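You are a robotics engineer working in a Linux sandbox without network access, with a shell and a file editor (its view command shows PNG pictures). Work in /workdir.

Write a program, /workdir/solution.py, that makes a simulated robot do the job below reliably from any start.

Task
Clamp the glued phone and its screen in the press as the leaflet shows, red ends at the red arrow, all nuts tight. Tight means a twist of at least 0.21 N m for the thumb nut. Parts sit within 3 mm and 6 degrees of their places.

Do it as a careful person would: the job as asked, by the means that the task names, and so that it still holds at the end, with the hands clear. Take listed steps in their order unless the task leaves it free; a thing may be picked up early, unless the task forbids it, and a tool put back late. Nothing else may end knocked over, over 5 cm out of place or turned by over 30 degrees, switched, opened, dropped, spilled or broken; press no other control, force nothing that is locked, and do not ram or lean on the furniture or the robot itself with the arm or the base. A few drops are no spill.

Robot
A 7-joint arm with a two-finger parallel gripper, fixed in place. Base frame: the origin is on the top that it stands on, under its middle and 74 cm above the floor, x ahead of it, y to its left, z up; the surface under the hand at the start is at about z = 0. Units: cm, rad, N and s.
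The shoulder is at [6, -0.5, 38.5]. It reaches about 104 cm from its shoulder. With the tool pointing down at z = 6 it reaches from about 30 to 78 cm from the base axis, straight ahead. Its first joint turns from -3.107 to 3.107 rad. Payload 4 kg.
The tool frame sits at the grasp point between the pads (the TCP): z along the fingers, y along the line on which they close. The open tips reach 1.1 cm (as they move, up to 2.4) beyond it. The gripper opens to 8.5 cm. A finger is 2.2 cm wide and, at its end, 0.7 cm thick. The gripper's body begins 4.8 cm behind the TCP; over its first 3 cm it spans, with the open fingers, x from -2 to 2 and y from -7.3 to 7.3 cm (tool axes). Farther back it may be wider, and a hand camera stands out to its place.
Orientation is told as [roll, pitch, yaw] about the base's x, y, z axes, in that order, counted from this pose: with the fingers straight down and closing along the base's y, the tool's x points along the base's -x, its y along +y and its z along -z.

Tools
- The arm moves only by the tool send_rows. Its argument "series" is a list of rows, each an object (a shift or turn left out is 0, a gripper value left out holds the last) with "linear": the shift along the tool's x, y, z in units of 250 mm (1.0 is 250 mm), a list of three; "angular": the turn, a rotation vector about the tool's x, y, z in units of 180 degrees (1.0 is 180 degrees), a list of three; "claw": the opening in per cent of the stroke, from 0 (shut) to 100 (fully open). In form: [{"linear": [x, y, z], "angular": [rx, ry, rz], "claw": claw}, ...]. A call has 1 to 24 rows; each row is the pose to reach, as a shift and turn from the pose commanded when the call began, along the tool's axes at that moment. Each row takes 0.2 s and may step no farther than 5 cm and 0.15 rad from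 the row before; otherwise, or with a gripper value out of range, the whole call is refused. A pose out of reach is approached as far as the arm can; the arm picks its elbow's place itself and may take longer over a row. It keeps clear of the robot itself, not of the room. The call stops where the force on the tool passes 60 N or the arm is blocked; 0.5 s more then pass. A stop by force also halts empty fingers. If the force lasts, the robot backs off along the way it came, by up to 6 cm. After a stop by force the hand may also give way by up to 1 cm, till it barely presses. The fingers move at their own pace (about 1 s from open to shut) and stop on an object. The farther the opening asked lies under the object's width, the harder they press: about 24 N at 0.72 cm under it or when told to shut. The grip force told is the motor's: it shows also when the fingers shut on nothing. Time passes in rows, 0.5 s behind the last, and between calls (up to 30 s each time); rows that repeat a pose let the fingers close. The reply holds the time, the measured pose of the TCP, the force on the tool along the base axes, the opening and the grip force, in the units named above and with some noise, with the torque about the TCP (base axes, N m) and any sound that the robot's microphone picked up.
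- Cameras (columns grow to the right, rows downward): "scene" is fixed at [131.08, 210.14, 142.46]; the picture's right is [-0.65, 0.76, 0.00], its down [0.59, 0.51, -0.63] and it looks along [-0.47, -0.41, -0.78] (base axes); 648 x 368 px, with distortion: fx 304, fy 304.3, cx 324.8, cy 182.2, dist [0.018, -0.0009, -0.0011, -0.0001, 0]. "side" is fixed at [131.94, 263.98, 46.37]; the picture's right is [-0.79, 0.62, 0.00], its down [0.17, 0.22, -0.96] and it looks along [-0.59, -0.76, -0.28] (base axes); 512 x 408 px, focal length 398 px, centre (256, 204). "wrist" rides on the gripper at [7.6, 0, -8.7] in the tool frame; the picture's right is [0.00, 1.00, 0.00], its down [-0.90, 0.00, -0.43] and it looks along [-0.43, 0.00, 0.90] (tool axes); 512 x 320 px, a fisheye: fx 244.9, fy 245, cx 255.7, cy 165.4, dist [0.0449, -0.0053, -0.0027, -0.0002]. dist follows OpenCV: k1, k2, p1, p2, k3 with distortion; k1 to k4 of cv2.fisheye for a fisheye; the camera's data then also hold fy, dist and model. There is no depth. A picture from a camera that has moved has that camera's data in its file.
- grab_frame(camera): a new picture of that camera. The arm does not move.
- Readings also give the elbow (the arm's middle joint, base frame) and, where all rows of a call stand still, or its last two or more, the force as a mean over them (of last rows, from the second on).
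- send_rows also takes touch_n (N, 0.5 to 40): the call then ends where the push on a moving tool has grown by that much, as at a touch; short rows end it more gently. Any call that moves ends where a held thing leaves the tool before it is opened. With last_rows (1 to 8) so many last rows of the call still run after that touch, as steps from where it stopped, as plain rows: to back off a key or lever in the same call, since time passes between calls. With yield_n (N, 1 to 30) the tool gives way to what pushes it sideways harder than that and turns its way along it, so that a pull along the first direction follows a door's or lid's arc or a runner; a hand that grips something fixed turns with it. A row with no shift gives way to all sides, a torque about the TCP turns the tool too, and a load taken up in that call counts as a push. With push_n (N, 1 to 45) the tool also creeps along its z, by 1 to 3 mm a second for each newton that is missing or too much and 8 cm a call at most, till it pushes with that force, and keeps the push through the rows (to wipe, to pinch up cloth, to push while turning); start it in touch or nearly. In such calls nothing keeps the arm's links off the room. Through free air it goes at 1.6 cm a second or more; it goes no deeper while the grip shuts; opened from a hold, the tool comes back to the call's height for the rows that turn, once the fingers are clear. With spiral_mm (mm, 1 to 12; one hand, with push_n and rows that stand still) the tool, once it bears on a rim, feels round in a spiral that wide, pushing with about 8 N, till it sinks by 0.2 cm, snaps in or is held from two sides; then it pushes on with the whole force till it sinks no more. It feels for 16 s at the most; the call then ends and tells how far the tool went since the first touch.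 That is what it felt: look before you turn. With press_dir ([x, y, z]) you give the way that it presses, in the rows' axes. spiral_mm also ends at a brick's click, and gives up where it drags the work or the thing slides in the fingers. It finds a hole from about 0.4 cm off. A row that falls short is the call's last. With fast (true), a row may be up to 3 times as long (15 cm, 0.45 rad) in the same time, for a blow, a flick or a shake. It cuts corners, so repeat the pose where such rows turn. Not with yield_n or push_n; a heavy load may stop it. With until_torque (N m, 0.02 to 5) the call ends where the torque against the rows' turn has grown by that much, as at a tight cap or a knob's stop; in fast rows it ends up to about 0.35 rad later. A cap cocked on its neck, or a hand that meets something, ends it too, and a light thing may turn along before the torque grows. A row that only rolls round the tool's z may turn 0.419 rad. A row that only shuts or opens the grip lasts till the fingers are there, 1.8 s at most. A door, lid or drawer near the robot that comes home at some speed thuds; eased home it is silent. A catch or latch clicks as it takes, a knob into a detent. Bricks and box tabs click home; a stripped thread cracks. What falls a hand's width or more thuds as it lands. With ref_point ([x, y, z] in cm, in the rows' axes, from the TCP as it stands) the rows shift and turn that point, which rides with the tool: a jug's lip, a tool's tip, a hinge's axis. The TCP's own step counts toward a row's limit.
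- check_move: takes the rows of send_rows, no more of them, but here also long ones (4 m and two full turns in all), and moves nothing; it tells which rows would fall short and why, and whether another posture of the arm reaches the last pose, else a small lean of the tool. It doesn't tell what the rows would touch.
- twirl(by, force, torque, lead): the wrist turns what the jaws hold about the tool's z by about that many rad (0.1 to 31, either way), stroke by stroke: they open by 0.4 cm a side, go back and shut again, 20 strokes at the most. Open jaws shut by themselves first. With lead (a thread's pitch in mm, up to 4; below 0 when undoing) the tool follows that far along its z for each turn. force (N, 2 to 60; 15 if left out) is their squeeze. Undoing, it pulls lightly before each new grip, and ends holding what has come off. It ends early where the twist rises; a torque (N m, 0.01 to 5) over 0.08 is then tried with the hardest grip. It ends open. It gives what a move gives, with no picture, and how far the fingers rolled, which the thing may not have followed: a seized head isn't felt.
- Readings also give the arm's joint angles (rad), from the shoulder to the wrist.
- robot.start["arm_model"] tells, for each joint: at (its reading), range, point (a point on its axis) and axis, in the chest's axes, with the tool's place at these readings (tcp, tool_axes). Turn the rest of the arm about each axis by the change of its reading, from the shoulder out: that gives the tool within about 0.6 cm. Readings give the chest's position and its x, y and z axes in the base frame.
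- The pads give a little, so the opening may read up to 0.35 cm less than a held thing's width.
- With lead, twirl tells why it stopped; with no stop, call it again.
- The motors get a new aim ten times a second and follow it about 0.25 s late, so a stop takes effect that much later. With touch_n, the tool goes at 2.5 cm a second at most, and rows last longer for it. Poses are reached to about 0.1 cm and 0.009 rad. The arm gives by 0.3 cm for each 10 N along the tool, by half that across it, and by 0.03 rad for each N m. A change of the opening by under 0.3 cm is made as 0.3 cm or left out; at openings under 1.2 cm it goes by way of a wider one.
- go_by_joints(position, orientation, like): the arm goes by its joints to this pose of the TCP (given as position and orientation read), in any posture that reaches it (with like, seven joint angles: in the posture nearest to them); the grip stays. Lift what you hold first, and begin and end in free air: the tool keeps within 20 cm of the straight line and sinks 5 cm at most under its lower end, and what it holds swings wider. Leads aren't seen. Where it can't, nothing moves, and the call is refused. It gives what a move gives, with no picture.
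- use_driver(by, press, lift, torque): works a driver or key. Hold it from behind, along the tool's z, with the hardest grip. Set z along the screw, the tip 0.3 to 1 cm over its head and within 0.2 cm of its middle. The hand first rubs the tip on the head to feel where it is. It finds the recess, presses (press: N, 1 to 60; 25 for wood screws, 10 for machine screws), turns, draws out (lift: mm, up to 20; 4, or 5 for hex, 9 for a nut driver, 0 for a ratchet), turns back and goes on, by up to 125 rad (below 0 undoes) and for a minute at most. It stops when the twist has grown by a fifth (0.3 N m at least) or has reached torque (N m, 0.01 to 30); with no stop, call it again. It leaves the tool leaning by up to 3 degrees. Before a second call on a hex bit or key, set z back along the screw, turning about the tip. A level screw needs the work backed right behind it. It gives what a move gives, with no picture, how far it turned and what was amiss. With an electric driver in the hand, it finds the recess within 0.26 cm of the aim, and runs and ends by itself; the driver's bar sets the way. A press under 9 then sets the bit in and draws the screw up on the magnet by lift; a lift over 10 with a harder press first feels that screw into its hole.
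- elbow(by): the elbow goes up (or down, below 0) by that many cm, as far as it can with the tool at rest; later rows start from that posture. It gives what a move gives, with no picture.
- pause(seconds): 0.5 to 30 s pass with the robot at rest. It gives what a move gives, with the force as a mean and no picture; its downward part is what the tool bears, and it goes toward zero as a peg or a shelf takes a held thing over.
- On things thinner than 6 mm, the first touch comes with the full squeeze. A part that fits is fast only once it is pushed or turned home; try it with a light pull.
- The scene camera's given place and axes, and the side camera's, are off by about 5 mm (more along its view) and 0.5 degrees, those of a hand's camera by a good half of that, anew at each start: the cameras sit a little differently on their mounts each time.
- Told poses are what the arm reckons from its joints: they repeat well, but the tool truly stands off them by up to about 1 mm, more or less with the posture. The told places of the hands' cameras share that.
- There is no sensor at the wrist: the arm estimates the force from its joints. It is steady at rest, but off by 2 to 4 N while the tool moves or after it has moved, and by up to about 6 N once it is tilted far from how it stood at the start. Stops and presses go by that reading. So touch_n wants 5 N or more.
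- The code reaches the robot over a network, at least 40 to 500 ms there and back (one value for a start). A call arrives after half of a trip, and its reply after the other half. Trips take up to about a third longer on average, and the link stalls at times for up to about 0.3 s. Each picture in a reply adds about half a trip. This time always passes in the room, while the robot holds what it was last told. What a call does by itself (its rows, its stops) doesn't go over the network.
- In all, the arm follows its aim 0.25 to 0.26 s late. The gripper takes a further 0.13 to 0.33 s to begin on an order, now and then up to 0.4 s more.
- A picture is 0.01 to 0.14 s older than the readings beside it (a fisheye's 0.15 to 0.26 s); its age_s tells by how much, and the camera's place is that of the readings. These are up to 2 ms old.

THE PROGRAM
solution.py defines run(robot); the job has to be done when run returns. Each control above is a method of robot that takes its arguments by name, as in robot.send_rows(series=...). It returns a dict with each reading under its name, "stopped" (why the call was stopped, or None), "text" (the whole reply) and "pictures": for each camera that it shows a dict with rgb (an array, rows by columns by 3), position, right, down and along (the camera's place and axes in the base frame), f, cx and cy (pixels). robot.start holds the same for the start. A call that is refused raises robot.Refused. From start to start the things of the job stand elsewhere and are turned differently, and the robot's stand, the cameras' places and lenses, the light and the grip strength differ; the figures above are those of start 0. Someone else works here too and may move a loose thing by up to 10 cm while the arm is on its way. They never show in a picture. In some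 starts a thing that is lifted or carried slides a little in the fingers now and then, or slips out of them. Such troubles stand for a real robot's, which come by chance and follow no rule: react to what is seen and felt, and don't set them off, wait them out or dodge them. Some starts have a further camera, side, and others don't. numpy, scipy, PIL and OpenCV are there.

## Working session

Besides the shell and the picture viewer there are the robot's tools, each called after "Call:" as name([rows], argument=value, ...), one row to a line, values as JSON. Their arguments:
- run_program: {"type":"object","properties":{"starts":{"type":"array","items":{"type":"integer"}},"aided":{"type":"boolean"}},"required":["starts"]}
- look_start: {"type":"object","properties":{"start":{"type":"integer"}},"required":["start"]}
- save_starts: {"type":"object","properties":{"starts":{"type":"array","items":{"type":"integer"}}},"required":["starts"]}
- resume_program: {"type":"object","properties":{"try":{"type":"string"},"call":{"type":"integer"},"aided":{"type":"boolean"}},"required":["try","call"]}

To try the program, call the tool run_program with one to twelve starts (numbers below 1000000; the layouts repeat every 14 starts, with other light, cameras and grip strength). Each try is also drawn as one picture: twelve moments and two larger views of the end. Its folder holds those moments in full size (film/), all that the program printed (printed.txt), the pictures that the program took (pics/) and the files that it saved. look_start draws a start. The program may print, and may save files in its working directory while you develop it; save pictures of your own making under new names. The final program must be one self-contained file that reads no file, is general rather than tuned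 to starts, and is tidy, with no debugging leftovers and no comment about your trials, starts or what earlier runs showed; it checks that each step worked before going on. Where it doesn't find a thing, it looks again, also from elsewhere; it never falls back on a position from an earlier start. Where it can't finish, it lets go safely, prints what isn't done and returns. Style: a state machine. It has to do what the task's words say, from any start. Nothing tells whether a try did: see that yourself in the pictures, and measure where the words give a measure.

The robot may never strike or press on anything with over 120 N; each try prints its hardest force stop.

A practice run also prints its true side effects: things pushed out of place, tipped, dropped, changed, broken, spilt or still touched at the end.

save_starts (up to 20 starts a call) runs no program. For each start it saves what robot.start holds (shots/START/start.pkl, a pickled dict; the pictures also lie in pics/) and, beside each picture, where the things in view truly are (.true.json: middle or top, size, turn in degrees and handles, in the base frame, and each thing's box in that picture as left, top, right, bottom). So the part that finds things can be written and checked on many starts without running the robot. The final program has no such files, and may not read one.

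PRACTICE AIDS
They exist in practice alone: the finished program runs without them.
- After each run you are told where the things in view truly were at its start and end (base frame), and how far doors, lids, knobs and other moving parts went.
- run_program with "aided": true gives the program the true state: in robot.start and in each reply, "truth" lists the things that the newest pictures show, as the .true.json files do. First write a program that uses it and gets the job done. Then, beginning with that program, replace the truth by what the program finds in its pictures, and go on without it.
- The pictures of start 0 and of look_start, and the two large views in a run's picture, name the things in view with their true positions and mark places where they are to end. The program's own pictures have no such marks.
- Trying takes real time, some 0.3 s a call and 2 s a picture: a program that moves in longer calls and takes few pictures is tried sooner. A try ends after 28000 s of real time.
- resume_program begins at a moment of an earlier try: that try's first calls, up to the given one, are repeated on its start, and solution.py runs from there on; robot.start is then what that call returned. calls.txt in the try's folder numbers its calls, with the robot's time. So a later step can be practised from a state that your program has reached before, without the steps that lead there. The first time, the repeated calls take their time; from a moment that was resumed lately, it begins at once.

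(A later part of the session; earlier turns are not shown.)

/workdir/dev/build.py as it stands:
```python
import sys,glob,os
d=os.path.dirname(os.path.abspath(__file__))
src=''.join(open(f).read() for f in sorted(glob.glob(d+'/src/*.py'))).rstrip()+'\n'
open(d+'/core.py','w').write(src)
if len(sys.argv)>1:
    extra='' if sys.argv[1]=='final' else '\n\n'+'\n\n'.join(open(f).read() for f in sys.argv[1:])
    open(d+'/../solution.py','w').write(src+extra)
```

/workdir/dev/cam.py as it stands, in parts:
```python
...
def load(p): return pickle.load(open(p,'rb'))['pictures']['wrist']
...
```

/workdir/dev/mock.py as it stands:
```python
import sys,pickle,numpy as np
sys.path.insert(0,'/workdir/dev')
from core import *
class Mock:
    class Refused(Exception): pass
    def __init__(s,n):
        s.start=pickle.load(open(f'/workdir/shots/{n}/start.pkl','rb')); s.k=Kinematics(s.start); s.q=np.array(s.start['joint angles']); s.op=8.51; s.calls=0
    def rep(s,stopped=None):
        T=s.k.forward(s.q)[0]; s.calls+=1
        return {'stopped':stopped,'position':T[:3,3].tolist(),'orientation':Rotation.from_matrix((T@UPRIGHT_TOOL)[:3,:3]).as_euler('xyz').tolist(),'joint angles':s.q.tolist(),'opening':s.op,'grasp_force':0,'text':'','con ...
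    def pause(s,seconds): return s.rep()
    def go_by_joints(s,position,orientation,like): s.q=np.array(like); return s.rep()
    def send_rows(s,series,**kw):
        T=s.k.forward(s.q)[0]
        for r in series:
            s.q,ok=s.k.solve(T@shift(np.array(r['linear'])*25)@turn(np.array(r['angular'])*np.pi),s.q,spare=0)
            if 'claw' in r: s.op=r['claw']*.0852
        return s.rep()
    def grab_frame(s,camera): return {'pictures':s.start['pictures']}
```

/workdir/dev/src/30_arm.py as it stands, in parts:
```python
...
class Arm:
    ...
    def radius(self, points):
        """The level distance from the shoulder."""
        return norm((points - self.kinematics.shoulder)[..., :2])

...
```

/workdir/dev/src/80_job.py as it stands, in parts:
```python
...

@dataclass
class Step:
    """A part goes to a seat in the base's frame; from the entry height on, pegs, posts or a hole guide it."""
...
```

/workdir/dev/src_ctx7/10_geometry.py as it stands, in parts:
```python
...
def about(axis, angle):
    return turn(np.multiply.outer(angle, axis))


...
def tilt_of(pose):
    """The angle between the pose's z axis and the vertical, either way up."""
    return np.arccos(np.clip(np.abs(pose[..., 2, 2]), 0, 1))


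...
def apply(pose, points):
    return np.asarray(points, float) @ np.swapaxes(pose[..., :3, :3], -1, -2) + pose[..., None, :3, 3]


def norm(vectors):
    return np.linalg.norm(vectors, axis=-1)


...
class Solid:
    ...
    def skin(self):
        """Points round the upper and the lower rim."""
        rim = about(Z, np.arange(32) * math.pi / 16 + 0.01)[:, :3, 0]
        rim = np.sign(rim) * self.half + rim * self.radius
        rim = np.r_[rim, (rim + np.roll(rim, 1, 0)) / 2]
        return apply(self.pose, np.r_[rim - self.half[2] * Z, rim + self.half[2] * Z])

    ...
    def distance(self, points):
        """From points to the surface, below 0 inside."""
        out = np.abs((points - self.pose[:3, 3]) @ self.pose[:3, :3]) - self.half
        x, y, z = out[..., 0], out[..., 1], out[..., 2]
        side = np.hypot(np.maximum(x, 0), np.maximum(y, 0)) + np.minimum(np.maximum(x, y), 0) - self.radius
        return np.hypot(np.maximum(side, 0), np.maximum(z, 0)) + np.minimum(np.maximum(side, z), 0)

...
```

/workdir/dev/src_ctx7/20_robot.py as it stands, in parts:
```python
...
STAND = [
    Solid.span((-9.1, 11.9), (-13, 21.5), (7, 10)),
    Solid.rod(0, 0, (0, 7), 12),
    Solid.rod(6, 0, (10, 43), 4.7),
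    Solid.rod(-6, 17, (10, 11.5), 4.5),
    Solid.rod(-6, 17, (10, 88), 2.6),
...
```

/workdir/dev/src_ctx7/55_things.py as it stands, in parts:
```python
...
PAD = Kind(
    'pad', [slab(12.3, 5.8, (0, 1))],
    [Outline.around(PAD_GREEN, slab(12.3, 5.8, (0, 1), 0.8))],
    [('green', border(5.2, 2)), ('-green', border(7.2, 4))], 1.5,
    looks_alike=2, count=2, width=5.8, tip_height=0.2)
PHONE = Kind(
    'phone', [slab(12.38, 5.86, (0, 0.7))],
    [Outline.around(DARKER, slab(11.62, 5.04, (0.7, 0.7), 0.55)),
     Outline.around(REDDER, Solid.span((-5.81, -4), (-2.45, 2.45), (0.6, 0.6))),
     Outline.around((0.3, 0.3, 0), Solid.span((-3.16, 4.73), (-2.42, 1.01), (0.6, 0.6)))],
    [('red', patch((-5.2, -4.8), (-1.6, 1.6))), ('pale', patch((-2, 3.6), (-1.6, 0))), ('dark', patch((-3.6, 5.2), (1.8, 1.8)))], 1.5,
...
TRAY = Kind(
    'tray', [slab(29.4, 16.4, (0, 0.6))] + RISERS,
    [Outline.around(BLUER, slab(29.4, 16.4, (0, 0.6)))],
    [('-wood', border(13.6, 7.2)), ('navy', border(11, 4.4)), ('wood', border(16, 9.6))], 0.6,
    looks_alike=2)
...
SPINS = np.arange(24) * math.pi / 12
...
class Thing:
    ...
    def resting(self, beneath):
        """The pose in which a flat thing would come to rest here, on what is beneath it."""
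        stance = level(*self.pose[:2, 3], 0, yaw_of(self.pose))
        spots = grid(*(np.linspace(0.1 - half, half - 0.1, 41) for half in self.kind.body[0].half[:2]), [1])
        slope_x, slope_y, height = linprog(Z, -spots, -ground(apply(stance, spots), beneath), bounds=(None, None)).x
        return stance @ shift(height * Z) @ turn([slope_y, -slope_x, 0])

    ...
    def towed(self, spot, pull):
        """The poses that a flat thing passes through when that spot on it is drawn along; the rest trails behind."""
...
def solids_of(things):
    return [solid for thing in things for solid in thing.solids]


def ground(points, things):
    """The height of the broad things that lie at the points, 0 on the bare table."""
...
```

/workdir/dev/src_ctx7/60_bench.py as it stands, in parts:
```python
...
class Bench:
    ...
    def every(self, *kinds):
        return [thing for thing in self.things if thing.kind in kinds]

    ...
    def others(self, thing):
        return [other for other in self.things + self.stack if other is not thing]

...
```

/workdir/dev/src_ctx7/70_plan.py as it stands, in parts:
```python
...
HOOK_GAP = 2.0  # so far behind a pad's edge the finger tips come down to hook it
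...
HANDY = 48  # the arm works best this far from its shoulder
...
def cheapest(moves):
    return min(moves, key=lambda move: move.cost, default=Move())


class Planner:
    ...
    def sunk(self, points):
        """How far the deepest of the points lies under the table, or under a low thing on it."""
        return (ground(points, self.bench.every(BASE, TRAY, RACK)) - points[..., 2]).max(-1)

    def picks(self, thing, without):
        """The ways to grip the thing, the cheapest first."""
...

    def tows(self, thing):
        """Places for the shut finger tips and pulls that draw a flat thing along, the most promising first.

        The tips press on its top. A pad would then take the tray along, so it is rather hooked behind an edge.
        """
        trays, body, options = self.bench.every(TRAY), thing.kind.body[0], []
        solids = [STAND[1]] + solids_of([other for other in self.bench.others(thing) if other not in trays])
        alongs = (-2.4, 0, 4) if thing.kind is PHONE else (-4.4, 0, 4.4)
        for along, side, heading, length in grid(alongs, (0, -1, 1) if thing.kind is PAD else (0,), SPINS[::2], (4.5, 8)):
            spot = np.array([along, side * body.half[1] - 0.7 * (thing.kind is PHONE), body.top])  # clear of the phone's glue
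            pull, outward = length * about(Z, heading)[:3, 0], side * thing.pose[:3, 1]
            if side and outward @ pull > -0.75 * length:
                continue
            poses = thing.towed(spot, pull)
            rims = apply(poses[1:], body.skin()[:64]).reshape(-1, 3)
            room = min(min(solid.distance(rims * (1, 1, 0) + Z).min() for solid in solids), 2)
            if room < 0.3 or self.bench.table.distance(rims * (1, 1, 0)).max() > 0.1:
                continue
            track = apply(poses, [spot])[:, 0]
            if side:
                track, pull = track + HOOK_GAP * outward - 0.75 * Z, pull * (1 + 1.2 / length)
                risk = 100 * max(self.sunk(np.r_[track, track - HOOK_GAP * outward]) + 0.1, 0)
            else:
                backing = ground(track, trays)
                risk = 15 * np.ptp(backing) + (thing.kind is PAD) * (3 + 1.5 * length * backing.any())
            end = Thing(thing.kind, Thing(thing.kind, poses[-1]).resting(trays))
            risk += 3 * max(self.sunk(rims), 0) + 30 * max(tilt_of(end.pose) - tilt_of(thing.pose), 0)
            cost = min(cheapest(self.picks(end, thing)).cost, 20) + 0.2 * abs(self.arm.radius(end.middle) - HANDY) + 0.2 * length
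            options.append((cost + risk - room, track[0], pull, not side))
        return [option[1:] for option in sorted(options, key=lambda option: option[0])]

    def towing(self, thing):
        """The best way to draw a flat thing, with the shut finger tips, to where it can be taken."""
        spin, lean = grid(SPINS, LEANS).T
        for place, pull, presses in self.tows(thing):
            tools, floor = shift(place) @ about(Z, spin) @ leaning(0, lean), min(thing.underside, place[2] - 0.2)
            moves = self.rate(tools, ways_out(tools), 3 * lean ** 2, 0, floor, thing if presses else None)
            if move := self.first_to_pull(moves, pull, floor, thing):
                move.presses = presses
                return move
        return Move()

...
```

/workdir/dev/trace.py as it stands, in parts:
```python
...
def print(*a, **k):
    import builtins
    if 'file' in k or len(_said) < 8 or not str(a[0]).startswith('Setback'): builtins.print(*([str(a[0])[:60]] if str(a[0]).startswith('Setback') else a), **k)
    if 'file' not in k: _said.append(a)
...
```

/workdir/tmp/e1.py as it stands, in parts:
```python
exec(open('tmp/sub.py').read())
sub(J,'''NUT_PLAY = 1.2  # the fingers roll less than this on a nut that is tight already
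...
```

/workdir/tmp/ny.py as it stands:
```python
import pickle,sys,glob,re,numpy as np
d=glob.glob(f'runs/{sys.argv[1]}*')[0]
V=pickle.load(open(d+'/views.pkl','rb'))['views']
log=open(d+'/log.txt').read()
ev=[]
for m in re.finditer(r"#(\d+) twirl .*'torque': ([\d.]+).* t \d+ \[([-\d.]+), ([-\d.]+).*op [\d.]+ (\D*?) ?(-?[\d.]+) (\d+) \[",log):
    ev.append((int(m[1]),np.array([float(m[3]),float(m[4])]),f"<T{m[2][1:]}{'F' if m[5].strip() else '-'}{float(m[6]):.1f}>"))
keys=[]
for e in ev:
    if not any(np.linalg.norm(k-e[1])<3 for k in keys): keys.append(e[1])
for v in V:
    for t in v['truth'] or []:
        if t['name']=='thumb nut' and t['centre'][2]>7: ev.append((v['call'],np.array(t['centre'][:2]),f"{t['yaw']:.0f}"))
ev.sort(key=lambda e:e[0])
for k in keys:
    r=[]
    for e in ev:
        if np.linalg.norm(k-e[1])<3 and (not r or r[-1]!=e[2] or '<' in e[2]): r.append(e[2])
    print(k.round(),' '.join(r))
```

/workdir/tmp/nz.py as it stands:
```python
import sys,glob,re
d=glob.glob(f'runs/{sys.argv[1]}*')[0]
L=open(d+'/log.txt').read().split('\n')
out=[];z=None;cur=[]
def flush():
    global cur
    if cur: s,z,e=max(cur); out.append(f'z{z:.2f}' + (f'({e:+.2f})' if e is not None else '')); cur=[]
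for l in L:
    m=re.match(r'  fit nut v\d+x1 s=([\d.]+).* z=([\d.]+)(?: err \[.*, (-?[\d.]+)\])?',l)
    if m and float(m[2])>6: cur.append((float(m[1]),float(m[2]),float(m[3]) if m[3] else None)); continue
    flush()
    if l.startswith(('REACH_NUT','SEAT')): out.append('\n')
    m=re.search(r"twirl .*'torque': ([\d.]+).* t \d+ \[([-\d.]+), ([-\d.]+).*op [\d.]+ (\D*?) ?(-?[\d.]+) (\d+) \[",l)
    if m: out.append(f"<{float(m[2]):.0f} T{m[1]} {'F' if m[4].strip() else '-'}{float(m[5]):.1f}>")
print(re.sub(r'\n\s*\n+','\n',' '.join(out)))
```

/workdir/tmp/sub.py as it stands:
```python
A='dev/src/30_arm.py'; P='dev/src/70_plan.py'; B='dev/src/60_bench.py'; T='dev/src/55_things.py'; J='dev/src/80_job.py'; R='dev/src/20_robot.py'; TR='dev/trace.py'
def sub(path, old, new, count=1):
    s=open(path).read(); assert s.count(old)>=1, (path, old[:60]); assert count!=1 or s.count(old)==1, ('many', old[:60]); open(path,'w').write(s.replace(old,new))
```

View /workdir/tmp/a.png

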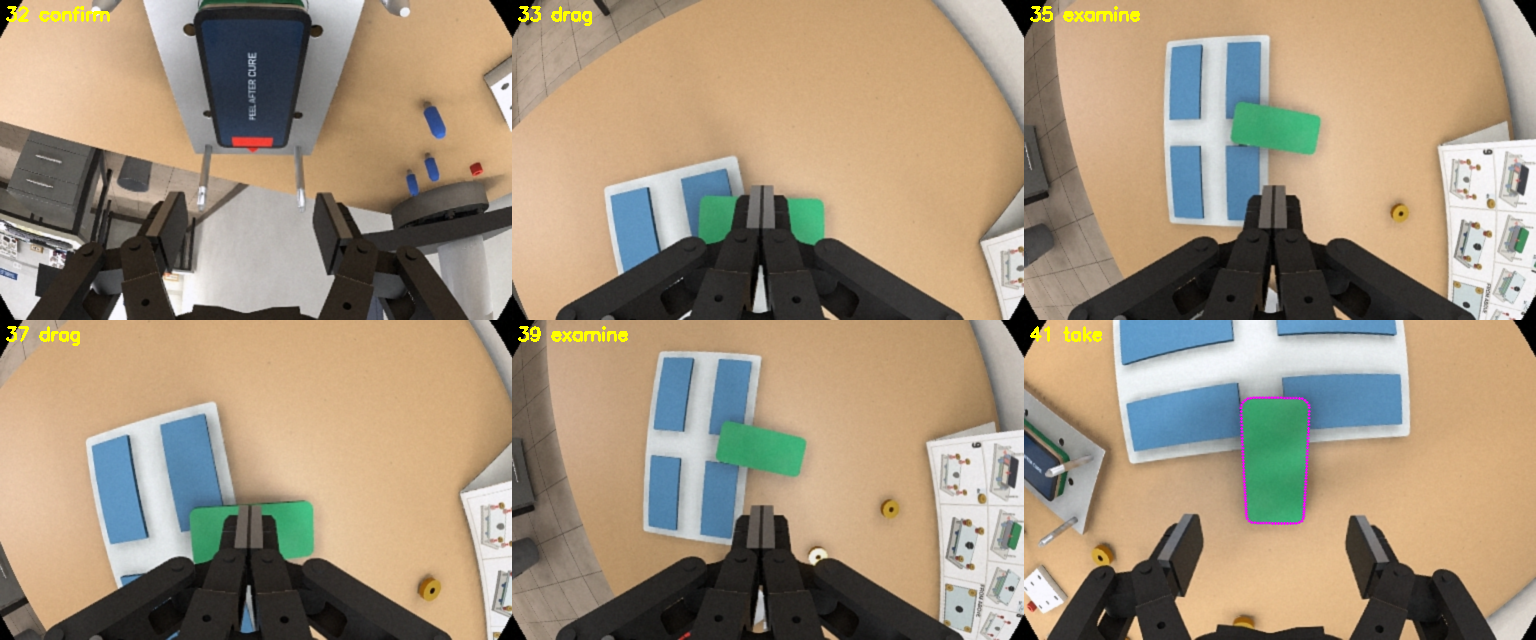

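```bash
cd /workdir; cat > tmp/e2.py <<'E'
exec(open('tmp/sub.py').read())
s=open(P).read()
a=s.index('    def tows(self, thing):'); b=s.index('    def towing(self, thing):')
s=s[:a]+'''    def tows(self, thing):
        """Places for the shut finger tips and pulls that draw a flat thing along, the most promising first."""
        trays, body, options = self.bench.every(TRAY), thing.kind.body[0], []
        solids = [STAND[1]] + solids_of([other for other in self.bench.others(thing) if other not in trays])
        for (place, outward), heading, length in itertools.product(holds(thing.kind), SPINS[::2], (4.5, 8)):
            pull, outward, presses = length * about(Z, heading)[:3, 0], thing.pose[:3, :3] @ outward, not outward.any()
            if not presses and outward @ pull > -0.75 * length:
                continue
            poses = thing.towed(place, pull)
            rims = apply(poses[1:], body.skin()[:64])
            room = min(min(solid.distance(rims * (1, 1, 0) + Z).min() for solid in solids), 2)
            if room < 0.3 or self.bench.table.distance(rims * (1, 1, 0)).max() > 0.1:
                continue
            track = apply(poses, [place])[:, 0]
            rubbing = (thing.kind is PAD) * ground(rims, trays).any(1)  # a pad clings to the tray
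            if presses:
                risk = 15 * np.ptp(ground(track, trays)) + 3 * (thing.kind is PAD) + 1.5 * length * rubbing.mean()
            else:
                track, pull = track + HOOK_GAP * outward - 0.75 * Z, pull * (1 + 1.2 / length)
                risk = 100 * max(self.sunk(np.r_[track, track - HOOK_GAP * outward]) + 0.1, 0) + 0.3 * length * rubbing.mean()
            end = Thing(thing.kind, Thing(thing.kind, poses[-1]).resting(trays))
            risk += 3 * max(self.sunk(rims).max(), 0) + 30 * max(tilt_of(end.pose) - tilt_of(thing.pose), 0)
            rest = min(cheapest(self.picks(end, thing)).cost, 20 + 4 * rubbing[-1]) + 0.2 * abs(self.arm.radius(end.middle) - HANDY)
            options.append((rest + 0.2 * length + risk - room, track[0], pull, presses))
        return [option[1:] for option in sorted(options, key=lambda option: option[0])]

'''+s[b:]
s=s.replace('''@dataclass
class Move:''','''def holds(kind):
    """Places on a flat thing where the shut finger tips can draw it, and which way its edge faces if they hook behind that.

    Elsewhere they press on its top, beside the phone's glue. A pad under pressure would take the tray along.
    """
    (length, width, _), top = kind.body[0].half, kind.body[0].top
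    places = [(x, -0.7, top) for x in (-2.4, 0, 4)] if kind is PHONE else [(x, 0, top) for x in (-4.4, 0, 4.4)]
    hooks = [(place + side * width * Y, side * Y) for place in places for side in (-1, 1)]
    hooks += [(top * Z + side * length * X, side * X) for side in (-1, 1)]
    return [(place, np.zeros(3)) for place in places] + hooks * (kind is PAD)


@dataclass
class Move:''')
open(P,'w').write(s)
E
python3 tmp/e2.py; python3 dev/build.py dev/trace.py; (./py tmp/t14.py "[9,1]" f & ./py tmp/t14.py "[11,8,3]" f; wait)
```

```text
L 9 pad at [81.8, 40.1, 1.4] yaw 102 tilt 8 hook [-4.6, -2.9, 0.9] by [-5.7, 0.0, 0.0] l36 (18s); pad r84 l36 c2 21s
L 11 screen r89 l36 c3; pad at [95.5, 27.6, 1.2] yaw 143 tilt 6 hook [-0.3, -2.9, 1.2] by [-8.0, -4.6, 0.0] l60 (24s); pad r85 l30 c3 26s
L 1 pad at [77.2, 49.1, 1.4] yaw 144 tilt 8 hook [3.9, -2.9, 0.9] by [-2.9, -4.9, 0.0] l36 (23s); pad r84 l22 c2 25s
L 8 phone at [5.9, 24.9, 1.6] yaw -7 tilt 0 tow [-2.4, -1.0, 0.9] by [4.5, 0.0, 0.0] l12 (73s); phone r26 l12 c13 park 80s
L 3  2s
```

```bash
cd /workdir; python3 dev/build.py dev/trace.py; ./py -c "import solution" && echo ok
```

```text
ok
```

Call:
run_program(starts=[42,45,46,47,48,49,50,51,52,55], aided=true)

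```text
start 42: the program ran to its end; ended at 2728 s after 892 calls; force stops 0; side effects: none; picture: runs/022_start42/film.png
truly, at the start (base frame, cm): press base middle [42.2, 27.0, 4.1], turned 155.0 degrees; silicone pad middle [77.2, 18.4, 0.5], turned -71.0 degrees; glued phone middle [63.9, 40.1, 1.6], turned -144.0 degrees; new screen middle [76.4, 49.1, 1.3], turned -144.0 degrees; silicone pad middle [59.8, 8.4, 0.5], turned -173.0 degrees; clear press plate middle [44.6, -15.0, 1.9], turned -143.0 degrees; stop peg middle [27.4, -3.6, 1.9], turned -179.0 degrees; stop peg middle [58.7, -7.5, 1.9], turned -164.0 degrees; stop peg middle [32.8, 19.2, 1.9], turned -171.0 degrees; stop peg middle [61.5, 21.9, 1.9], turned -136.0 degrees; stop peg middle [73.2, 8.9, 1.9], turned -46.0 degrees; stop peg middle [32.6, -7.8, 1.9], turned 136.0 degrees; spring bush middle [31.5, -24.8, 0.7], turned 8.0 degrees; spring bush middle [28.7, 10.7, 0.7], turned -165.0 degrees; spring bush middle [21.4, -2.2, 0.7], turned 137.0 degrees; spring bush middle [28.8, -15.8, 0.7], turned -162.0 degrees
truly, at the end (base frame, cm): press base middle [42.2, 27.0, 4.1], turned 155.0 degrees; silicone pad middle [42.2, 27.1, 3.9], turned 155.0 degrees; glued phone middle [42.3, 27.0, 2.8], turned 155.0 degrees; new screen middle [42.1, 27.0, 3.2], turned 155.0 degrees; silicone pad middle [42.2, 27.1, 1.9], turned 155.0 degrees; clear press plate middle [42.2, 27.1, 6.3], turned -25.0 degrees; stop peg middle [40.1, 32.1, 2.3], turned 90.0 degrees; stop peg middle [53.4, 35.9, 0.7], turned -20.0 degrees; stop peg middle [35.9, 29.9, 2.3], turned -137.0 degrees; stop peg middle [48.6, 24.1, 2.3], turned -103.0 degrees; stop peg middle [47.4, 28.8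, 2.3], turned -10.0 degrees; stop peg middle [36.4, 11.1, 0.7], turned 133.0 degrees; spring bush middle [52.2, 27.4, 6.1], turned 56.0 degrees; spring bush middle [48.4, 19.2, 6.1], turned -54.0 degrees; thumb nut middle [35.9, 34.9, 7.5], turned 100.0 degrees; thumb nut middle [32.1, 26.7, 7.5], turned 96.0 degrees
Setback: the held thing left the tool; the commanded pose is
Setback: the held thing left the tool; the commanded pose is
Setback: the peg is not where it was.
Setback: the held thing left the tool; the commanded pose is
Done: the press is assembled and all four nuts are tight.

start 45: the program ran to its end; ended at 2269 s after 831 calls; force stops 0; side effects: none; picture: runs/022_start45/film.png
truly, at the start (base frame, cm): press base middle [37.0, 27.0, 4.1], turned 0.0 degrees; silicone pad middle [-0.2, 43.4, 1.5], turned -128.0 degrees; glued phone middle [20.8, 9.3, 0.4], turned 4.0 degrees; new screen middle [-0.2, 30.6, 1.3], turned 2.0 degrees; silicone pad middle [16.9, 42.1, 1.7], turned -168.0 degrees; clear press plate middle [69.8, 43.2, 1.9], turned 83.0 degrees; stop peg middle [75.6, 14.3, 1.9], turned 89.0 degrees; stop peg middle [35.2, 15.3, 1.9], turned 84.0 degrees; stop peg middle [60.1, 38.7, 1.9], turned -124.0 degrees; stop peg middle [71.5, 22.1, 1.9], turned -144.0 degrees; stop peg middle [76.7, 18.1, 1.9], turned -102.0 degrees; stop peg middle [50.2, 16.3, 1.9], turned 117.0 degrees; spring bush middle [54.4, 6.9, 0.7], turned -15.0 degrees; spring bush middle [69.5, 27.5, 0.7], turned 14.0 degrees; spring bush middle [49.5, 36.4, 0.7], turned 107.0 degrees; spring bush middle [41.2, 13.7, 0.7], turned 14.0 degrees
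truly, at the end (base frame, cm): press base middle [37.0, 27.0, 4.1], turned 0.0 degrees; silicone pad middle [37.1, 27.0, 1.9], turned 1.0 degrees; new screen middle [37.0, 27.0, 3.2], turned 1.0 degrees; silicone pad middle [37.1, 26.9, 3.9], turned -179.0 degrees; clear press plate middle [36.9, 26.9, 6.3], turned -180.0 degrees; stop peg middle [33.0, 30.7, 2.3], turned 14.0 degrees; stop peg middle [44.0, 27.0, 2.3], turned 143.0 degrees; stop peg middle [33.0, 23.2, 2.3], turned -94.0 degrees; stop peg middle [41.0, 30.7, 2.3], turned -143.0 degrees; stop peg middle [41.0, 23.2, 2.3], turned -102.0 degrees; stop peg middle [30.0, 27.0, 2.3], turned -153.0 degrees; thumb nut middle [46.0, 31.5, 7.5], turned -115.0 degrees; thumb nut middle [28.0, 31.5, 7.5], turned -178.0 degrees; thumb nut middle [28.0, 22.5, 7.5], turned -100.0 degrees; thumb nut middle [46.0, 22.5, 7.5], turned 172.0 degrees; stop stand middle [58.0, 24.0, 0.8], turned 0.0 degrees
Setback: stopped in row 9: the held thing left the tool; the
Setback: the phone is not where it was.
Done: the press is assembled and all four nuts are tight.

start 46: the program ran to its end; ended at 1810 s after 881 calls; force stops 0; side effects: none; picture: runs/022_start46/film.png
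truly, at the start (base frame, cm): press base middle [31.2, 18.4, 4.1], turned -127.0 degrees; silicone pad middle [-3.9, 47.0, 0.5], turned 62.0 degrees; glued phone middle [10.7, 23.5, 1.6], turned 0.0 degrees; new screen middle [-4.7, 23.6, 1.3], turned 0.0 degrees; silicone pad middle [10.8, 39.7, 1.2], turned -54.0 degrees; clear press plate middle [69.6, 43.3, 1.9], turned -28.0 degrees; stop peg middle [77.3, 24.3, 1.9], turned -154.0 degrees; stop peg middle [43.1, 41.3, 1.9], turned -154.0 degrees; stop peg middle [36.1, 46.4, 1.9], turned 106.0 degrees; spring bush middle [54.1, 0.8, 0.7], turned -39.0 degrees; spring bush middle [51.4, 32.0, 0.7], turned 133.0 degrees; spring bush middle [67.5, 24.6, 0.7], turned 36.0 degrees; spring bush middle [62.7, 26.6, 0.7], turned -37.0 degrees; thumb nut middle [17.4, 46.2, 0.8], turned -46.0 degrees; thumb nut middle [27.9, 37.1, 0.8], turned 161.0 degrees; thumb nut middle [23.2, 46.8, 0.8], turned -58.0 degrees
truly, at the end (base frame, cm): press base middle [32.6, 21.2, 4.1], turned -127.0 degrees; silicone pad middle [32.5, 21.2, 1.9], turned 52.0 degrees; glued phone middle [32.6, 21.1, 2.8], turned -127.0 degrees; new screen middle [32.7, 21.4, 3.2], turned -127.0 degrees; silicone pad middle [32.6, 21.3, 3.9], turned -127.0 degrees; clear press plate middle [32.6, 21.3, 6.3], turned -127.0 degrees; stop peg middle [27.2, 20.2, 2.3], turned 65.0 degrees; stop peg middle [38.0, 22.1, 2.3], turned -124.0 degrees; stop peg middle [33.1, 15.7, 2.3], turned 177.0 degrees; stop peg middle [36.9, 26.8, 2.3], turned -71.0 degrees; spring bush middle [34.4, 31.1, 6.0], turned -78.0 degrees; spring bush middle [30.7, 11.4, 6.1], turned 139.0 degrees; spring bush middle [23.6, 16.8, 6.1], turned 12.0 degrees; spring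 bush middle [41.6, 25.6, 6.1], turned -120.0 degrees; thumb nut middle [42.4, 37.6, 0.8], turned 148.0 degrees; thumb nut middle [27.9, 37.1, 0.8], turned 161.0 degrees
Setback: the base is not where it was.
Setback: the base is not where it was.
Setback: the base is not where it was.
Setback: the base is not where it was.
Setback: the base is not where it was.
Setback: the base is not where it was.
Setback: the base is not where it was.
Setback: the base is not where it was.
Not done: putting in a nut, putting in a nut, putting in a nut, putting in a nut, tightening the nuts, the final check.

start 47: the program ran to its end; ended at 1350 s after 663 calls; force stops 0; side effects: none; picture: runs/022_start47/film.png
truly, at the start (base frame, cm): press base middle [38.2, 5.4, 4.1], turned -32.0 degrees; silicone pad middle [58.9, 22.8, 1.7], turned 42.0 degrees; glued phone middle [41.1, 29.0, 1.0], turned -28.0 degrees; new screen middle [58.8, 36.3, 1.3], turned -130.0 degrees; silicone pad middle [70.6, 11.6, 0.5], turned 163.0 degrees; clear press plate middle [25.8, -31.9, 1.9], turned -143.0 degrees; stop peg middle [33.7, -13.8, 1.9], turned 69.0 degrees; stop peg middle [13.9, -6.8, 1.9], turned 38.0 degrees; stop peg middle [16.0, -26.9, 1.9], turned -174.0 degrees; stop peg middle [20.3, 8.0, 1.9], turned 67.0 degrees; stop peg middle [12.2, -32.1, 1.9], turned -46.0 degrees; stop peg middle [49.5, -16.7, 1.9], turned -15.0 degrees; spring bush middle [38.3, -11.3, 0.7], turned -110.0 degrees; spring bush middle [39.2, -25.0, 0.7], turned -38.0 degrees; spring bush middle [7.9, -14.4, 0.7], turned 30.0 degrees; thumb nut middle [52.7, -3.6, 0.8], turned 115.0 degrees
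truly, at the end (base frame, cm): press base middle [38.2, 5.4, 4.1], turned -32.0 degrees; silicone pad middle [38.2, 5.4, 1.9], turned -32.0 degrees; glued phone middle [38.2, 5.4, 2.8], turned -32.0 degrees; new screen middle [48.0, 35.0, 1.2], turned -91.0 degrees; silicone pad middle [70.6, 11.6, 0.5], turned 163.0 degrees; clear press plate middle [25.8, -31.9, 1.9], turned -143.0 degrees; stop peg middle [32.8, 4.4, 2.3], turned 3.0 degrees; stop peg middle [39.6, 0.2, 2.3], turned 67.0 degrees; stop peg middle [43.5, 6.5, 2.3], turned 110.0 degrees; stop peg middle [36.7, 10.7, 2.3], turned -9.0 degrees; stop peg middle [44.1, 1.8, 2.3], turned -152.0 degrees; stop peg middle [32.2, 9.1, 2.3], turned -1.0 degrees; spring bush middle [38.3, -11.3, 0.7], turned -110.0 degrees; thumb nut middle [52.7, -3.6, 0.8], turned 115.0 degrees; thumb nut middle [56.0, -8.2, 0.8], turned 9.0 degrees; thumb nut middle [45.2, -21.4, 0.8], turned -140.0 degrees
Setback: stopped in row 10: the held thing left the tool; th
Setback: the fingers missed the screen.
Setback: the fingers missed the screen.
Setback: stopped in row 2: the held thing left the tool; the
Setback: the fingers missed the screen.
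Setback: the fingers missed the screen.
Setback: the fingers missed the screen.
Setback: the fingers missed the screen.
Not done: putting in a screen, putting in a pad, putting in a plate, putting in a bush, putting in a bush, putting in a bush, putting in a bush, putting in a nut, putting in a nut, putting in a nut, putting in a nut, tightening the nuts, the final check.

start 48: the program ran to its end; ended at 2663 s after 920 calls; force stops 0; side effects: none; picture: runs/022_start48/film.png
truly, at the start (base frame, cm): press base middle [37.5, -2.0, 4.1], turned -148.0 degrees; silicone pad middle [22.9, 32.1, 1.4], turned 8.0 degrees; glued phone middle [22.4, 11.3, 1.6], turned -51.0 degrees; new screen middle [12.7, 23.2, 1.3], turned -51.0 degrees; silicone pad middle [36.7, 23.7, 0.8], turned -164.0 degrees; clear press plate middle [70.7, -12.5, 1.9], turned -50.0 degrees; stop peg middle [51.5, -7.4, 1.9], turned 123.0 degrees; stop peg middle [29.3, -20.9, 1.9], turned -1.0 degrees; stop peg middle [43.5, -15.7, 1.9], turned -10.0 degrees; stop peg middle [45.0, -32.3, 1.9], turned -9.0 degrees; stop peg middle [42.6, -22.7, 1.9], turned 56.0 degrees; stop peg middle [34.3, -19.6, 1.9], turned -5.0 degrees; spring bush middle [63.3, -27.3, 0.7], turned -73.0 degrees; spring bush middle [67.9, -36.6, 0.7], turned 65.0 degrees; spring bush middle [59.8, -15.5, 0.7], turned 42.0 degrees; spring bush middle [66.4, -31.9, 0.7], turned -170.0 degrees
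truly, at the end (base frame, cm): press base middle [40.8, -5.6, 4.1], turned -147.0 degrees; silicone pad middle [40.8, -5.6, 3.9], turned 33.0 degrees; glued phone middle [40.8, -5.7, 2.8], turned -145.0 degrees; new screen middle [40.8, -5.6, 3.2], turned -147.0 degrees; silicone pad middle [40.7, -5.5, 1.9], turned -147.0 degrees; clear press plate middle [40.9, -5.6, 6.3], turned 33.0 degrees; stop peg middle [46.7, -1.8, 2.3], turned 40.0 degrees; stop peg middle [35.4, -4.6, 2.3], turned -69.0 degrees; stop peg middle [50.0, -14.1, 0.7], turned -19.0 degrees; stop peg middle [34.9, -9.4, 2.3], turned 53.0 degrees; stop peg middle [42.1, -0.2, 2.3], turned -135.0 degrees; stop peg middle [46.2, -6.5, 2.3], turned 46.0 degrees; spring bush middle [35.7, -14.3, 6.1], turned 93.0 degrees; spring bush middle [30.8, -6.7, 6.1], turned -44.0 degrees; thumb nut middle [35.7, -14.2, 7.5], turned -56.0 degrees; thumb nut middle [50.8, -4.4, 7.5], turned -149.0 degrees
Setback: the screen has left the fingers.
Setback: the pad is not where it was.
Setback: the arm fell short.
Done: the press is assembled and all four nuts are tight.

start 49: the program ran to its end; ended at 2792 s after 961 calls; force stops 0; side effects: none; picture: runs/022_start49/film.png
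truly, at the start (base frame, cm): press base middle [35.9, 13.9, 4.1], turned -100.0 degrees; silicone pad middle [-1.2, 40.9, 1.3], turned 99.0 degrees; glued phone middle [13.7, 32.1, 1.6], turned -79.0 degrees; new screen middle [-11.8, 35.8, 1.0], turned -21.0 degrees; silicone pad middle [45.7, 45.8, 0.5], turned -162.0 degrees; clear press plate middle [68.2, 35.4, 1.9], turned -2.0 degrees; stop peg middle [28.5, 32.2, 1.9], turned 153.0 degrees; stop peg middle [37.4, 31.4, 1.9], turned -73.0 degrees; stop peg middle [41.8, 38.3, 1.9], turned 174.0 degrees; stop peg middle [24.4, 35.3, 1.9], turned -40.0 degrees; stop peg middle [47.1, 15.7, 1.9], turned -122.0 degrees; spring bush middle [71.6, 22.5, 0.7], turned 63.0 degrees; spring bush middle [54.7, 13.6, 0.7], turned -7.0 degrees; spring bush middle [77.8, 3.0, 0.7], turned -170.0 degrees; spring bush middle [47.2, 26.4, 0.7], turned 113.0 degrees; thumb nut middle [23.4, 47.4, 0.8], turned 33.0 degrees
truly, at the end (base frame, cm): press base middle [37.6, 17.9, 4.1], turned -82.0 degrees; silicone pad middle [37.6, 17.9, 1.9], turned -81.0 degrees; glued phone middle [37.5, 18.0, 2.8], turned -81.0 degrees; new screen middle [37.5, 17.7, 3.3], turned -81.0 degrees; silicone pad middle [37.3, 17.8, 3.9], turned -81.0 degrees; clear press plate middle [37.6, 17.8, 6.3], turned 98.0 degrees; thumb nut middle [43.4, 9.6, 7.5], turned -126.0 degrees; thumb nut middle [31.8, 26.1, 7.6], turned -4.0 degrees; thumb nut middle [40.7, 27.4, 7.5], turned -69.0 degrees; thumb nut middle [34.5, 8.3, 7.7], turned -143.0 degrees; stacking board middle [5.4, 32.3, 0.6], turned 12.0 degrees
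Setback: the fingers missed the screen.
Setback: the plate is not where it was.
Setback: the grip shut on nothing.
Setback: the nut does not show on its post.
Setback: the nut does not show on its post.
Setback: the nut does not show on its post.
Setback: the nut is not where it was.
Setback: the nut is not where it was.
Not done: putting in a nut, tightening the nuts, the final check.

start 50: the program ran to its end; ended at 1544 s after 668 calls; force stops 0; side effects: none; picture: runs/022_start50/film.png
truly, at the start (base frame, cm): press base middle [30.7, 28.5, 4.1], turned 2.0 degrees; silicone pad middle [23.6, 1.5, 0.5], turned 113.0 degrees; glued phone middle [6.1, 25.0, 1.6], turned -7.0 degrees; new screen middle [-12.1, 33.2, 1.3], turned -6.0 degrees; silicone pad middle [-0.8, 42.6, 1.1], turned 83.0 degrees; clear press plate middle [71.8, 45.8, 1.9], turned -165.0 degrees; stop peg middle [74.1, 18.6, 1.9], turned 146.0 degrees; stop peg middle [51.2, 41.6, 1.9], turned 67.0 degrees; stop peg middle [21.5, 13.5, 1.9], turned -73.0 degrees; stop peg middle [73.9, 32.4, 1.9], turned 107.0 degrees; stop peg middle [35.2, 17.4, 1.9], turned 166.0 degrees; spring bush middle [54.4, 0.4, 0.7], turned -51.0 degrees; spring bush middle [55.1, 43.7, 0.7], turned -58.0 degrees; spring bush middle [68.8, 17.2, 0.7], turned -147.0 degrees; thumb nut middle [19.7, 42.5, 0.8], turned 86.0 degrees; thumb nut middle [27.8, 40.7, 0.8], turned -179.0 degrees
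truly, at the end (base frame, cm): press base middle [30.8, 28.5, 4.1], turned 2.0 degrees; silicone pad middle [23.6, 1.5, 0.5], turned 113.0 degrees; glued phone middle [30.8, 28.5, 2.8], turned 2.0 degrees; new screen middle [-11.1, 41.3, 1.1], turned -10.0 degrees; silicone pad middle [30.9, 28.5, 1.9], turned 2.0 degrees; clear press plate middle [71.8, 45.8, 1.9], turned -165.0 degrees; thumb nut middle [46.1, 35.6, 0.8], turned 21.0 degrees; thumb nut middle [31.0, 46.1, 0.8], turned 136.0 degrees; stacking board middle [-0.1, 38.4, 0.6], turned -10.0 degrees; press leaflet middle [27.2, 60.7, 13.3], turned -3.0 degrees
Setback: the fingers missed the screen.
Setback: the fingers missed the screen.
Setback: the fingers missed the screen.
Setback: the fingers missed the screen.
Setback: the fingers met something.
Setback: the fingers missed the screen.
Setback: the fingers met something.
Setback: the fingers missed the screen.
Not done: putting in a screen, putting in a pad, putting in a plate, putting in a bush, putting in a bush, putting in a bush, putting in a bush, putting in a nut, putting in a nut, putting in a nut, putting in a nut, tightening the nuts, the final check.

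start 51: the program ran to its end; ended at 2603 s after 957 calls; force stops 0; side effects: none; picture: runs/022_start51/film.png
truly, at the start (base frame, cm): press base middle [41.7, 29.1, 4.1], turned -17.0 degrees; silicone pad middle [81.9, 40.0, 1.4], turned 104.0 degrees; glued phone middle [60.5, 34.1, 1.2], turned -60.0 degrees; new screen middle [76.1, 52.4, 1.3], turned -151.0 degrees; silicone pad middle [63.0, -2.9, 0.5], turned -127.0 degrees; clear press plate middle [42.0, -12.6, 1.9], turned -135.0 degrees; stop peg middle [34.4, 14.2, 1.9], turned 49.0 degrees; stop peg middle [51.3, 13.0, 1.9], turned 115.0 degrees; stop peg middle [56.5, -12.5, 1.9], turned 84.0 degrees; stop peg middle [51.8, -15.4, 1.9], turned 1.0 degrees; stop peg middle [19.6, 12.5, 1.9], turned 67.0 degrees; stop peg middle [24.0, 10.9, 1.9], turned -51.0 degrees; spring bush middle [27.5, -22.2, 0.7], turned 120.0 degrees; spring bush middle [29.4, -6.5, 0.7], turned -172.0 degrees; spring bush middle [54.5, 10.5, 0.7], turned 3.0 degrees; spring bush middle [17.4, -0.5, 0.7], turned 150.0 degrees
truly, at the end (base frame, cm): press base middle [41.7, 29.1, 4.1], turned -17.0 degrees; silicone pad middle [41.8, 28.9, 3.9], turned 164.0 degrees; glued phone middle [41.6, 29.0, 2.8], turned -17.0 degrees; new screen middle [42.0, 29.8, 3.2], turned -27.0 degrees; silicone pad middle [41.7, 29.0, 1.9], turned 163.0 degrees; clear press plate middle [41.7, 29.0, 6.3], turned -17.0 degrees; stop peg middle [46.6, 31.5, 2.3], turned -16.0 degrees; stop peg middle [35.0, 31.2, 2.3], turned 74.0 degrees; stop peg middle [36.8, 26.6, 2.3], turned 20.0 degrees; stop peg middle [48.3, 27.0, 2.3], turned -13.0 degrees; stop peg middle [44.4, 24.3, 2.3], turned 19.0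 degrees; stop peg middle [43.0, 43.6, 0.7], turned -22.0 degrees; thumb nut middle [34.4, 36.0, 7.5], turned 151.0 degrees; thumb nut middle [49.0, 22.1, 7.5], turned -154.0 degrees; thumb nut middle [51.6, 30.7, 7.5], turned -111.0 degrees; thumb nut middle [31.7, 27.4, 7.5], turned 41.0 degrees
Setback: stopped in row 11: the held thing left the tool; th
Setback: stopped in row 7: the held thing left the tool; the
Setback: the held thing left the tool; the commanded pose is
Setback: the pad does not show in its seat.
Setback: the nut is not where it was.
Setback: the nut is not where it was.
Done: the press is assembled and all four nuts are tight.

start 52: the program ran to its end; ended at 1444 s after 676 calls; force stops 0; side effects: none; picture: runs/022_start52/film.png
truly, at the start (base frame, cm): press base middle [31.6, 25.9, 4.1], turned 3.0 degrees; silicone pad middle [-15.8, 46.8, 1.2], turned 151.0 degrees; glued phone middle [15.9, 11.9, 0.4], turned 5.0 degrees; new screen middle [-9.1, 31.9, 1.3], turned -9.0 degrees; silicone pad middle [3.9, 45.7, 1.2], turned -97.0 degrees; clear press plate middle [60.5, 39.1, 1.9], turned 7.0 degrees; stop peg middle [51.9, 5.7, 1.9], turned -117.0 degrees; stop peg middle [32.6, 38.2, 1.9], turned -78.0 degrees; stop peg middle [25.9, 7.3, 1.9], turned -165.0 degrees; stop peg middle [44.0, 6.5, 1.9], turned 19.0 degrees; spring bush middle [42.2, 10.7, 0.7], turned 75.0 degrees; spring bush middle [71.2, 15.7, 0.7], turned 86.0 degrees; spring bush middle [72.0, 27.1, 0.7], turned -140.0 degrees; spring bush middle [77.5, 32.9, 0.7], turned 30.0 degrees; thumb nut middle [25.9, 40.7, 0.8], turned 56.0 degrees; thumb nut middle [20.2, 46.0, 0.8], turned 177.0 degrees
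truly, at the end (base frame, cm): press base middle [31.6, 25.9, 4.1], turned 3.0 degrees; silicone pad middle [31.6, 25.9, 3.9], turned -177.0 degrees; glued phone middle [31.6, 26.0, 2.8], turned 3.0 degrees; new screen middle [31.7, 26.0, 3.3], turned 3.0 degrees; silicone pad middle [31.6, 26.0, 1.9], turned 3.0 degrees; clear press plate middle [31.6, 25.9, 6.3], turned 3.0 degrees; stop peg middle [27.4, 29.5, 2.3], turned 87.0 degrees; stop peg middle [38.6, 26.2, 2.3], turned -143.0 degrees; stop peg middle [24.6, 25.5, 2.3], turned -74.0 degrees; stop peg middle [35.7, 22.4, 2.3], turned 138.0 degrees; stop peg middle [35.4, 29.9, 2.3], turned 38.0 degrees; spring bush middle [22.8, 21.0, 6.1], turned 63.0 degrees; spring bush middle [40.4, 30.8, 6.1], turned 76.0 degrees; spring bush middle [22.4, 30.0, 6.1], turned -154.0 degrees; spring bush middle [39.4, 29.8, 2.1], turned -177.0 degrees; thumb nut middle [25.9, 40.7, 0.8], turned 56.0 degrees
Setback: the bush is not where it was.
Setback: the held thing left the tool; the commanded pose is
Not done: putting in a bush, putting in a nut, putting in a nut, putting in a nut, putting in a nut, tightening the nuts, the final check.

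start 55: the program ran to its end; ended at 2261 s after 804 calls; force stops 0; side effects: none; picture: runs/022_start55/film.png
truly, at the start (base frame, cm): press base middle [56.7, -27.2, 4.1], turned 53.0 degrees; silicone pad middle [20.4, -19.1, 1.7], turned -98.0 degrees; glued phone middle [35.4, -29.0, 1.6], turned 78.0 degrees; new screen middle [17.1, -29.9, 1.3], turned 5.0 degrees; silicone pad middle [32.5, -10.5, 0.8], turned 141.0 degrees; clear press plate middle [97.9, -3.0, 1.9], turned -46.0 degrees; stop peg middle [77.1, -10.9, 1.9], turned 100.0 degrees; stop peg middle [56.5, -9.8, 1.9], turned -170.0 degrees; stop peg middle [58.0, -5.4, 1.9], turned 164.0 degrees; stop peg middle [72.5, 3.2, 1.9], turned 12.0 degrees; stop peg middle [82.4, -12.6, 1.9], turned -7.0 degrees; stop peg middle [95.4, -28.5, 1.9], turned 126.0 degrees; spring bush middle [69.7, -10.9, 0.7], turned -163.0 degrees; spring bush middle [70.9, -30.0, 0.7], turned -156.0 degrees; thumb nut middle [54.7, 1.2, 0.8], turned 14.0 degrees; thumb nut middle [63.4, -5.0, 0.8], turned 124.0 degrees
truly, at the end (base frame, cm): press base middle [56.7, -27.2, 4.1], turned 53.0 degrees; silicone pad middle [56.7, -27.2, 3.9], turned 53.0 degrees; glued phone middle [56.7, -27.3, 2.8], turned 53.0 degrees; new screen middle [56.7, -27.3, 3.2], turned 53.0 degrees; silicone pad middle [56.7, -27.1, 1.9], turned 53.0 degrees; clear press plate middle [56.7, -27.2, 6.3], turned -127.0 degrees; stop peg middle [56.1, -21.8, 2.3], turned -56.0 degrees; stop peg middle [52.5, -32.8, 2.3], turned 79.0 degrees; stop peg middle [60.9, -21.6, 2.3], turned 157.0 degrees; stop peg middle [57.3, -32.6, 2.3], turned -10.0 degrees; stop peg middle [51.4, -28.2, 2.3], turned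 75.0 degrees; stop peg middle [62.1, -26.2, 2.3], turned 165.0 degrees; spring bush middle [54.9, -37.1, 6.1], turned -33.0 degrees; spring bush middle [58.4, -17.3, 6.1], turned -161.0 degrees; spring bush middle [65.8, -22.6, 6.1], turned -124.0 degrees; thumb nut middle [54.9, -37.1, 7.5], turned -131.0 degrees
Done: the press is assembled and all four nuts are tight.
```

```bash
cd /workdir; cat > tmp/pg.py <<'E'
# where things of a name were over time (changes only)
import pickle,sys,glob,numpy as np
name=sys.argv[1]
for run in sys.argv[2:]:
    V=pickle.load(open(glob.glob(f'runs/{run}*')[0]+'/views.pkl','rb'))['views']; seen=[]; out=[]
    for i,v in enumerate(V):
        for t in v['truth'] or []:
            if name in t['name'] and t['centre'][2]<float(9 if 'nut' in name else 7):
                c=np.r_[t['centre'],t['tilt']/15]
                if not any(np.linalg.norm(c-s)<0.7 for s in seen):
                    seen.append(c)
                    if v['state'] not in ('survey','calibrate') and not (v['state']=='seat' and t['centre'][2]>2.6 and 'peg' in name): out.append(f"v{i}#{v['call']} {v['state']} {t['centre']} t{t['tilt']}".replace(', ',','))
    print(run,' | '.join(out))
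E
./py tmp/pg.py peg 022_start42 022_start48 022_start51
```

```text
022_start42 v15#67 examine [56.2,8.9,2.9] t0 | v23#97 seat [48.5,24.1,2.3] t1 | v30#125 seat [35.8,29.9,2.3] t1 | v37#155 seat [47.4,28.8,2.3] t1 | v44#185 seat [37.0,25.3,2.3] t1 | v49#207 examine [32.6,1.9,2.2] t90 | v61#255 seat [44.2,22.0,2.3] t2 | v68#286 seat [40.1,32.1,2.3] t1 | v73#307 seat [53.4,35.9,0.7] t90 | v80#339 examine [36.4,11.1,0.7] t90
022_start48 v18#80 seat [43.3,1.8,2.3] t1 | v25#110 seat [31.6,-5.8,2.3] t0 | v32#142 seat [38.8,3.3,2.3] t0 | v39#172 seat [36.1,-7.3,2.3] t0 | v46#201 seat [42.8,-3.0,2.3] t0 | v53#233 seat [32.1,-1.0,2.3] t1 | v78#351 seat [49.8,-14.0,0.7] t90 | v79#359 examine [43.0,-3.2,2.6] t11 | v137#622 examine [46.6,-1.8,2.3] t0 | v137#622 examine [35.3,-4.6,2.3] t0 | v137#622 examine [34.9,-9.4,2.3] t0 | v137#622 examine [42.1,-0.3,2.3] t0 | v137#622 examine [46.2,-6.5,2.3] t0
022_start51 v14#67 examine [52.2,-16.5,1.9] t0 | v22#98 seat [35.1,31.2,2.3] t1 | v29#128 seat [48.4,27.0,2.3] t2 | v36#158 seat [36.7,26.7,2.3] t1 | v43#188 seat [46.6,31.4,2.3] t1 | v50#218 seat [39.0,33.8,2.3] t1 | v57#248 seat [44.4,24.4,2.3] t1 | v100#453 examine [43.0,43.6,0.7] t90
```

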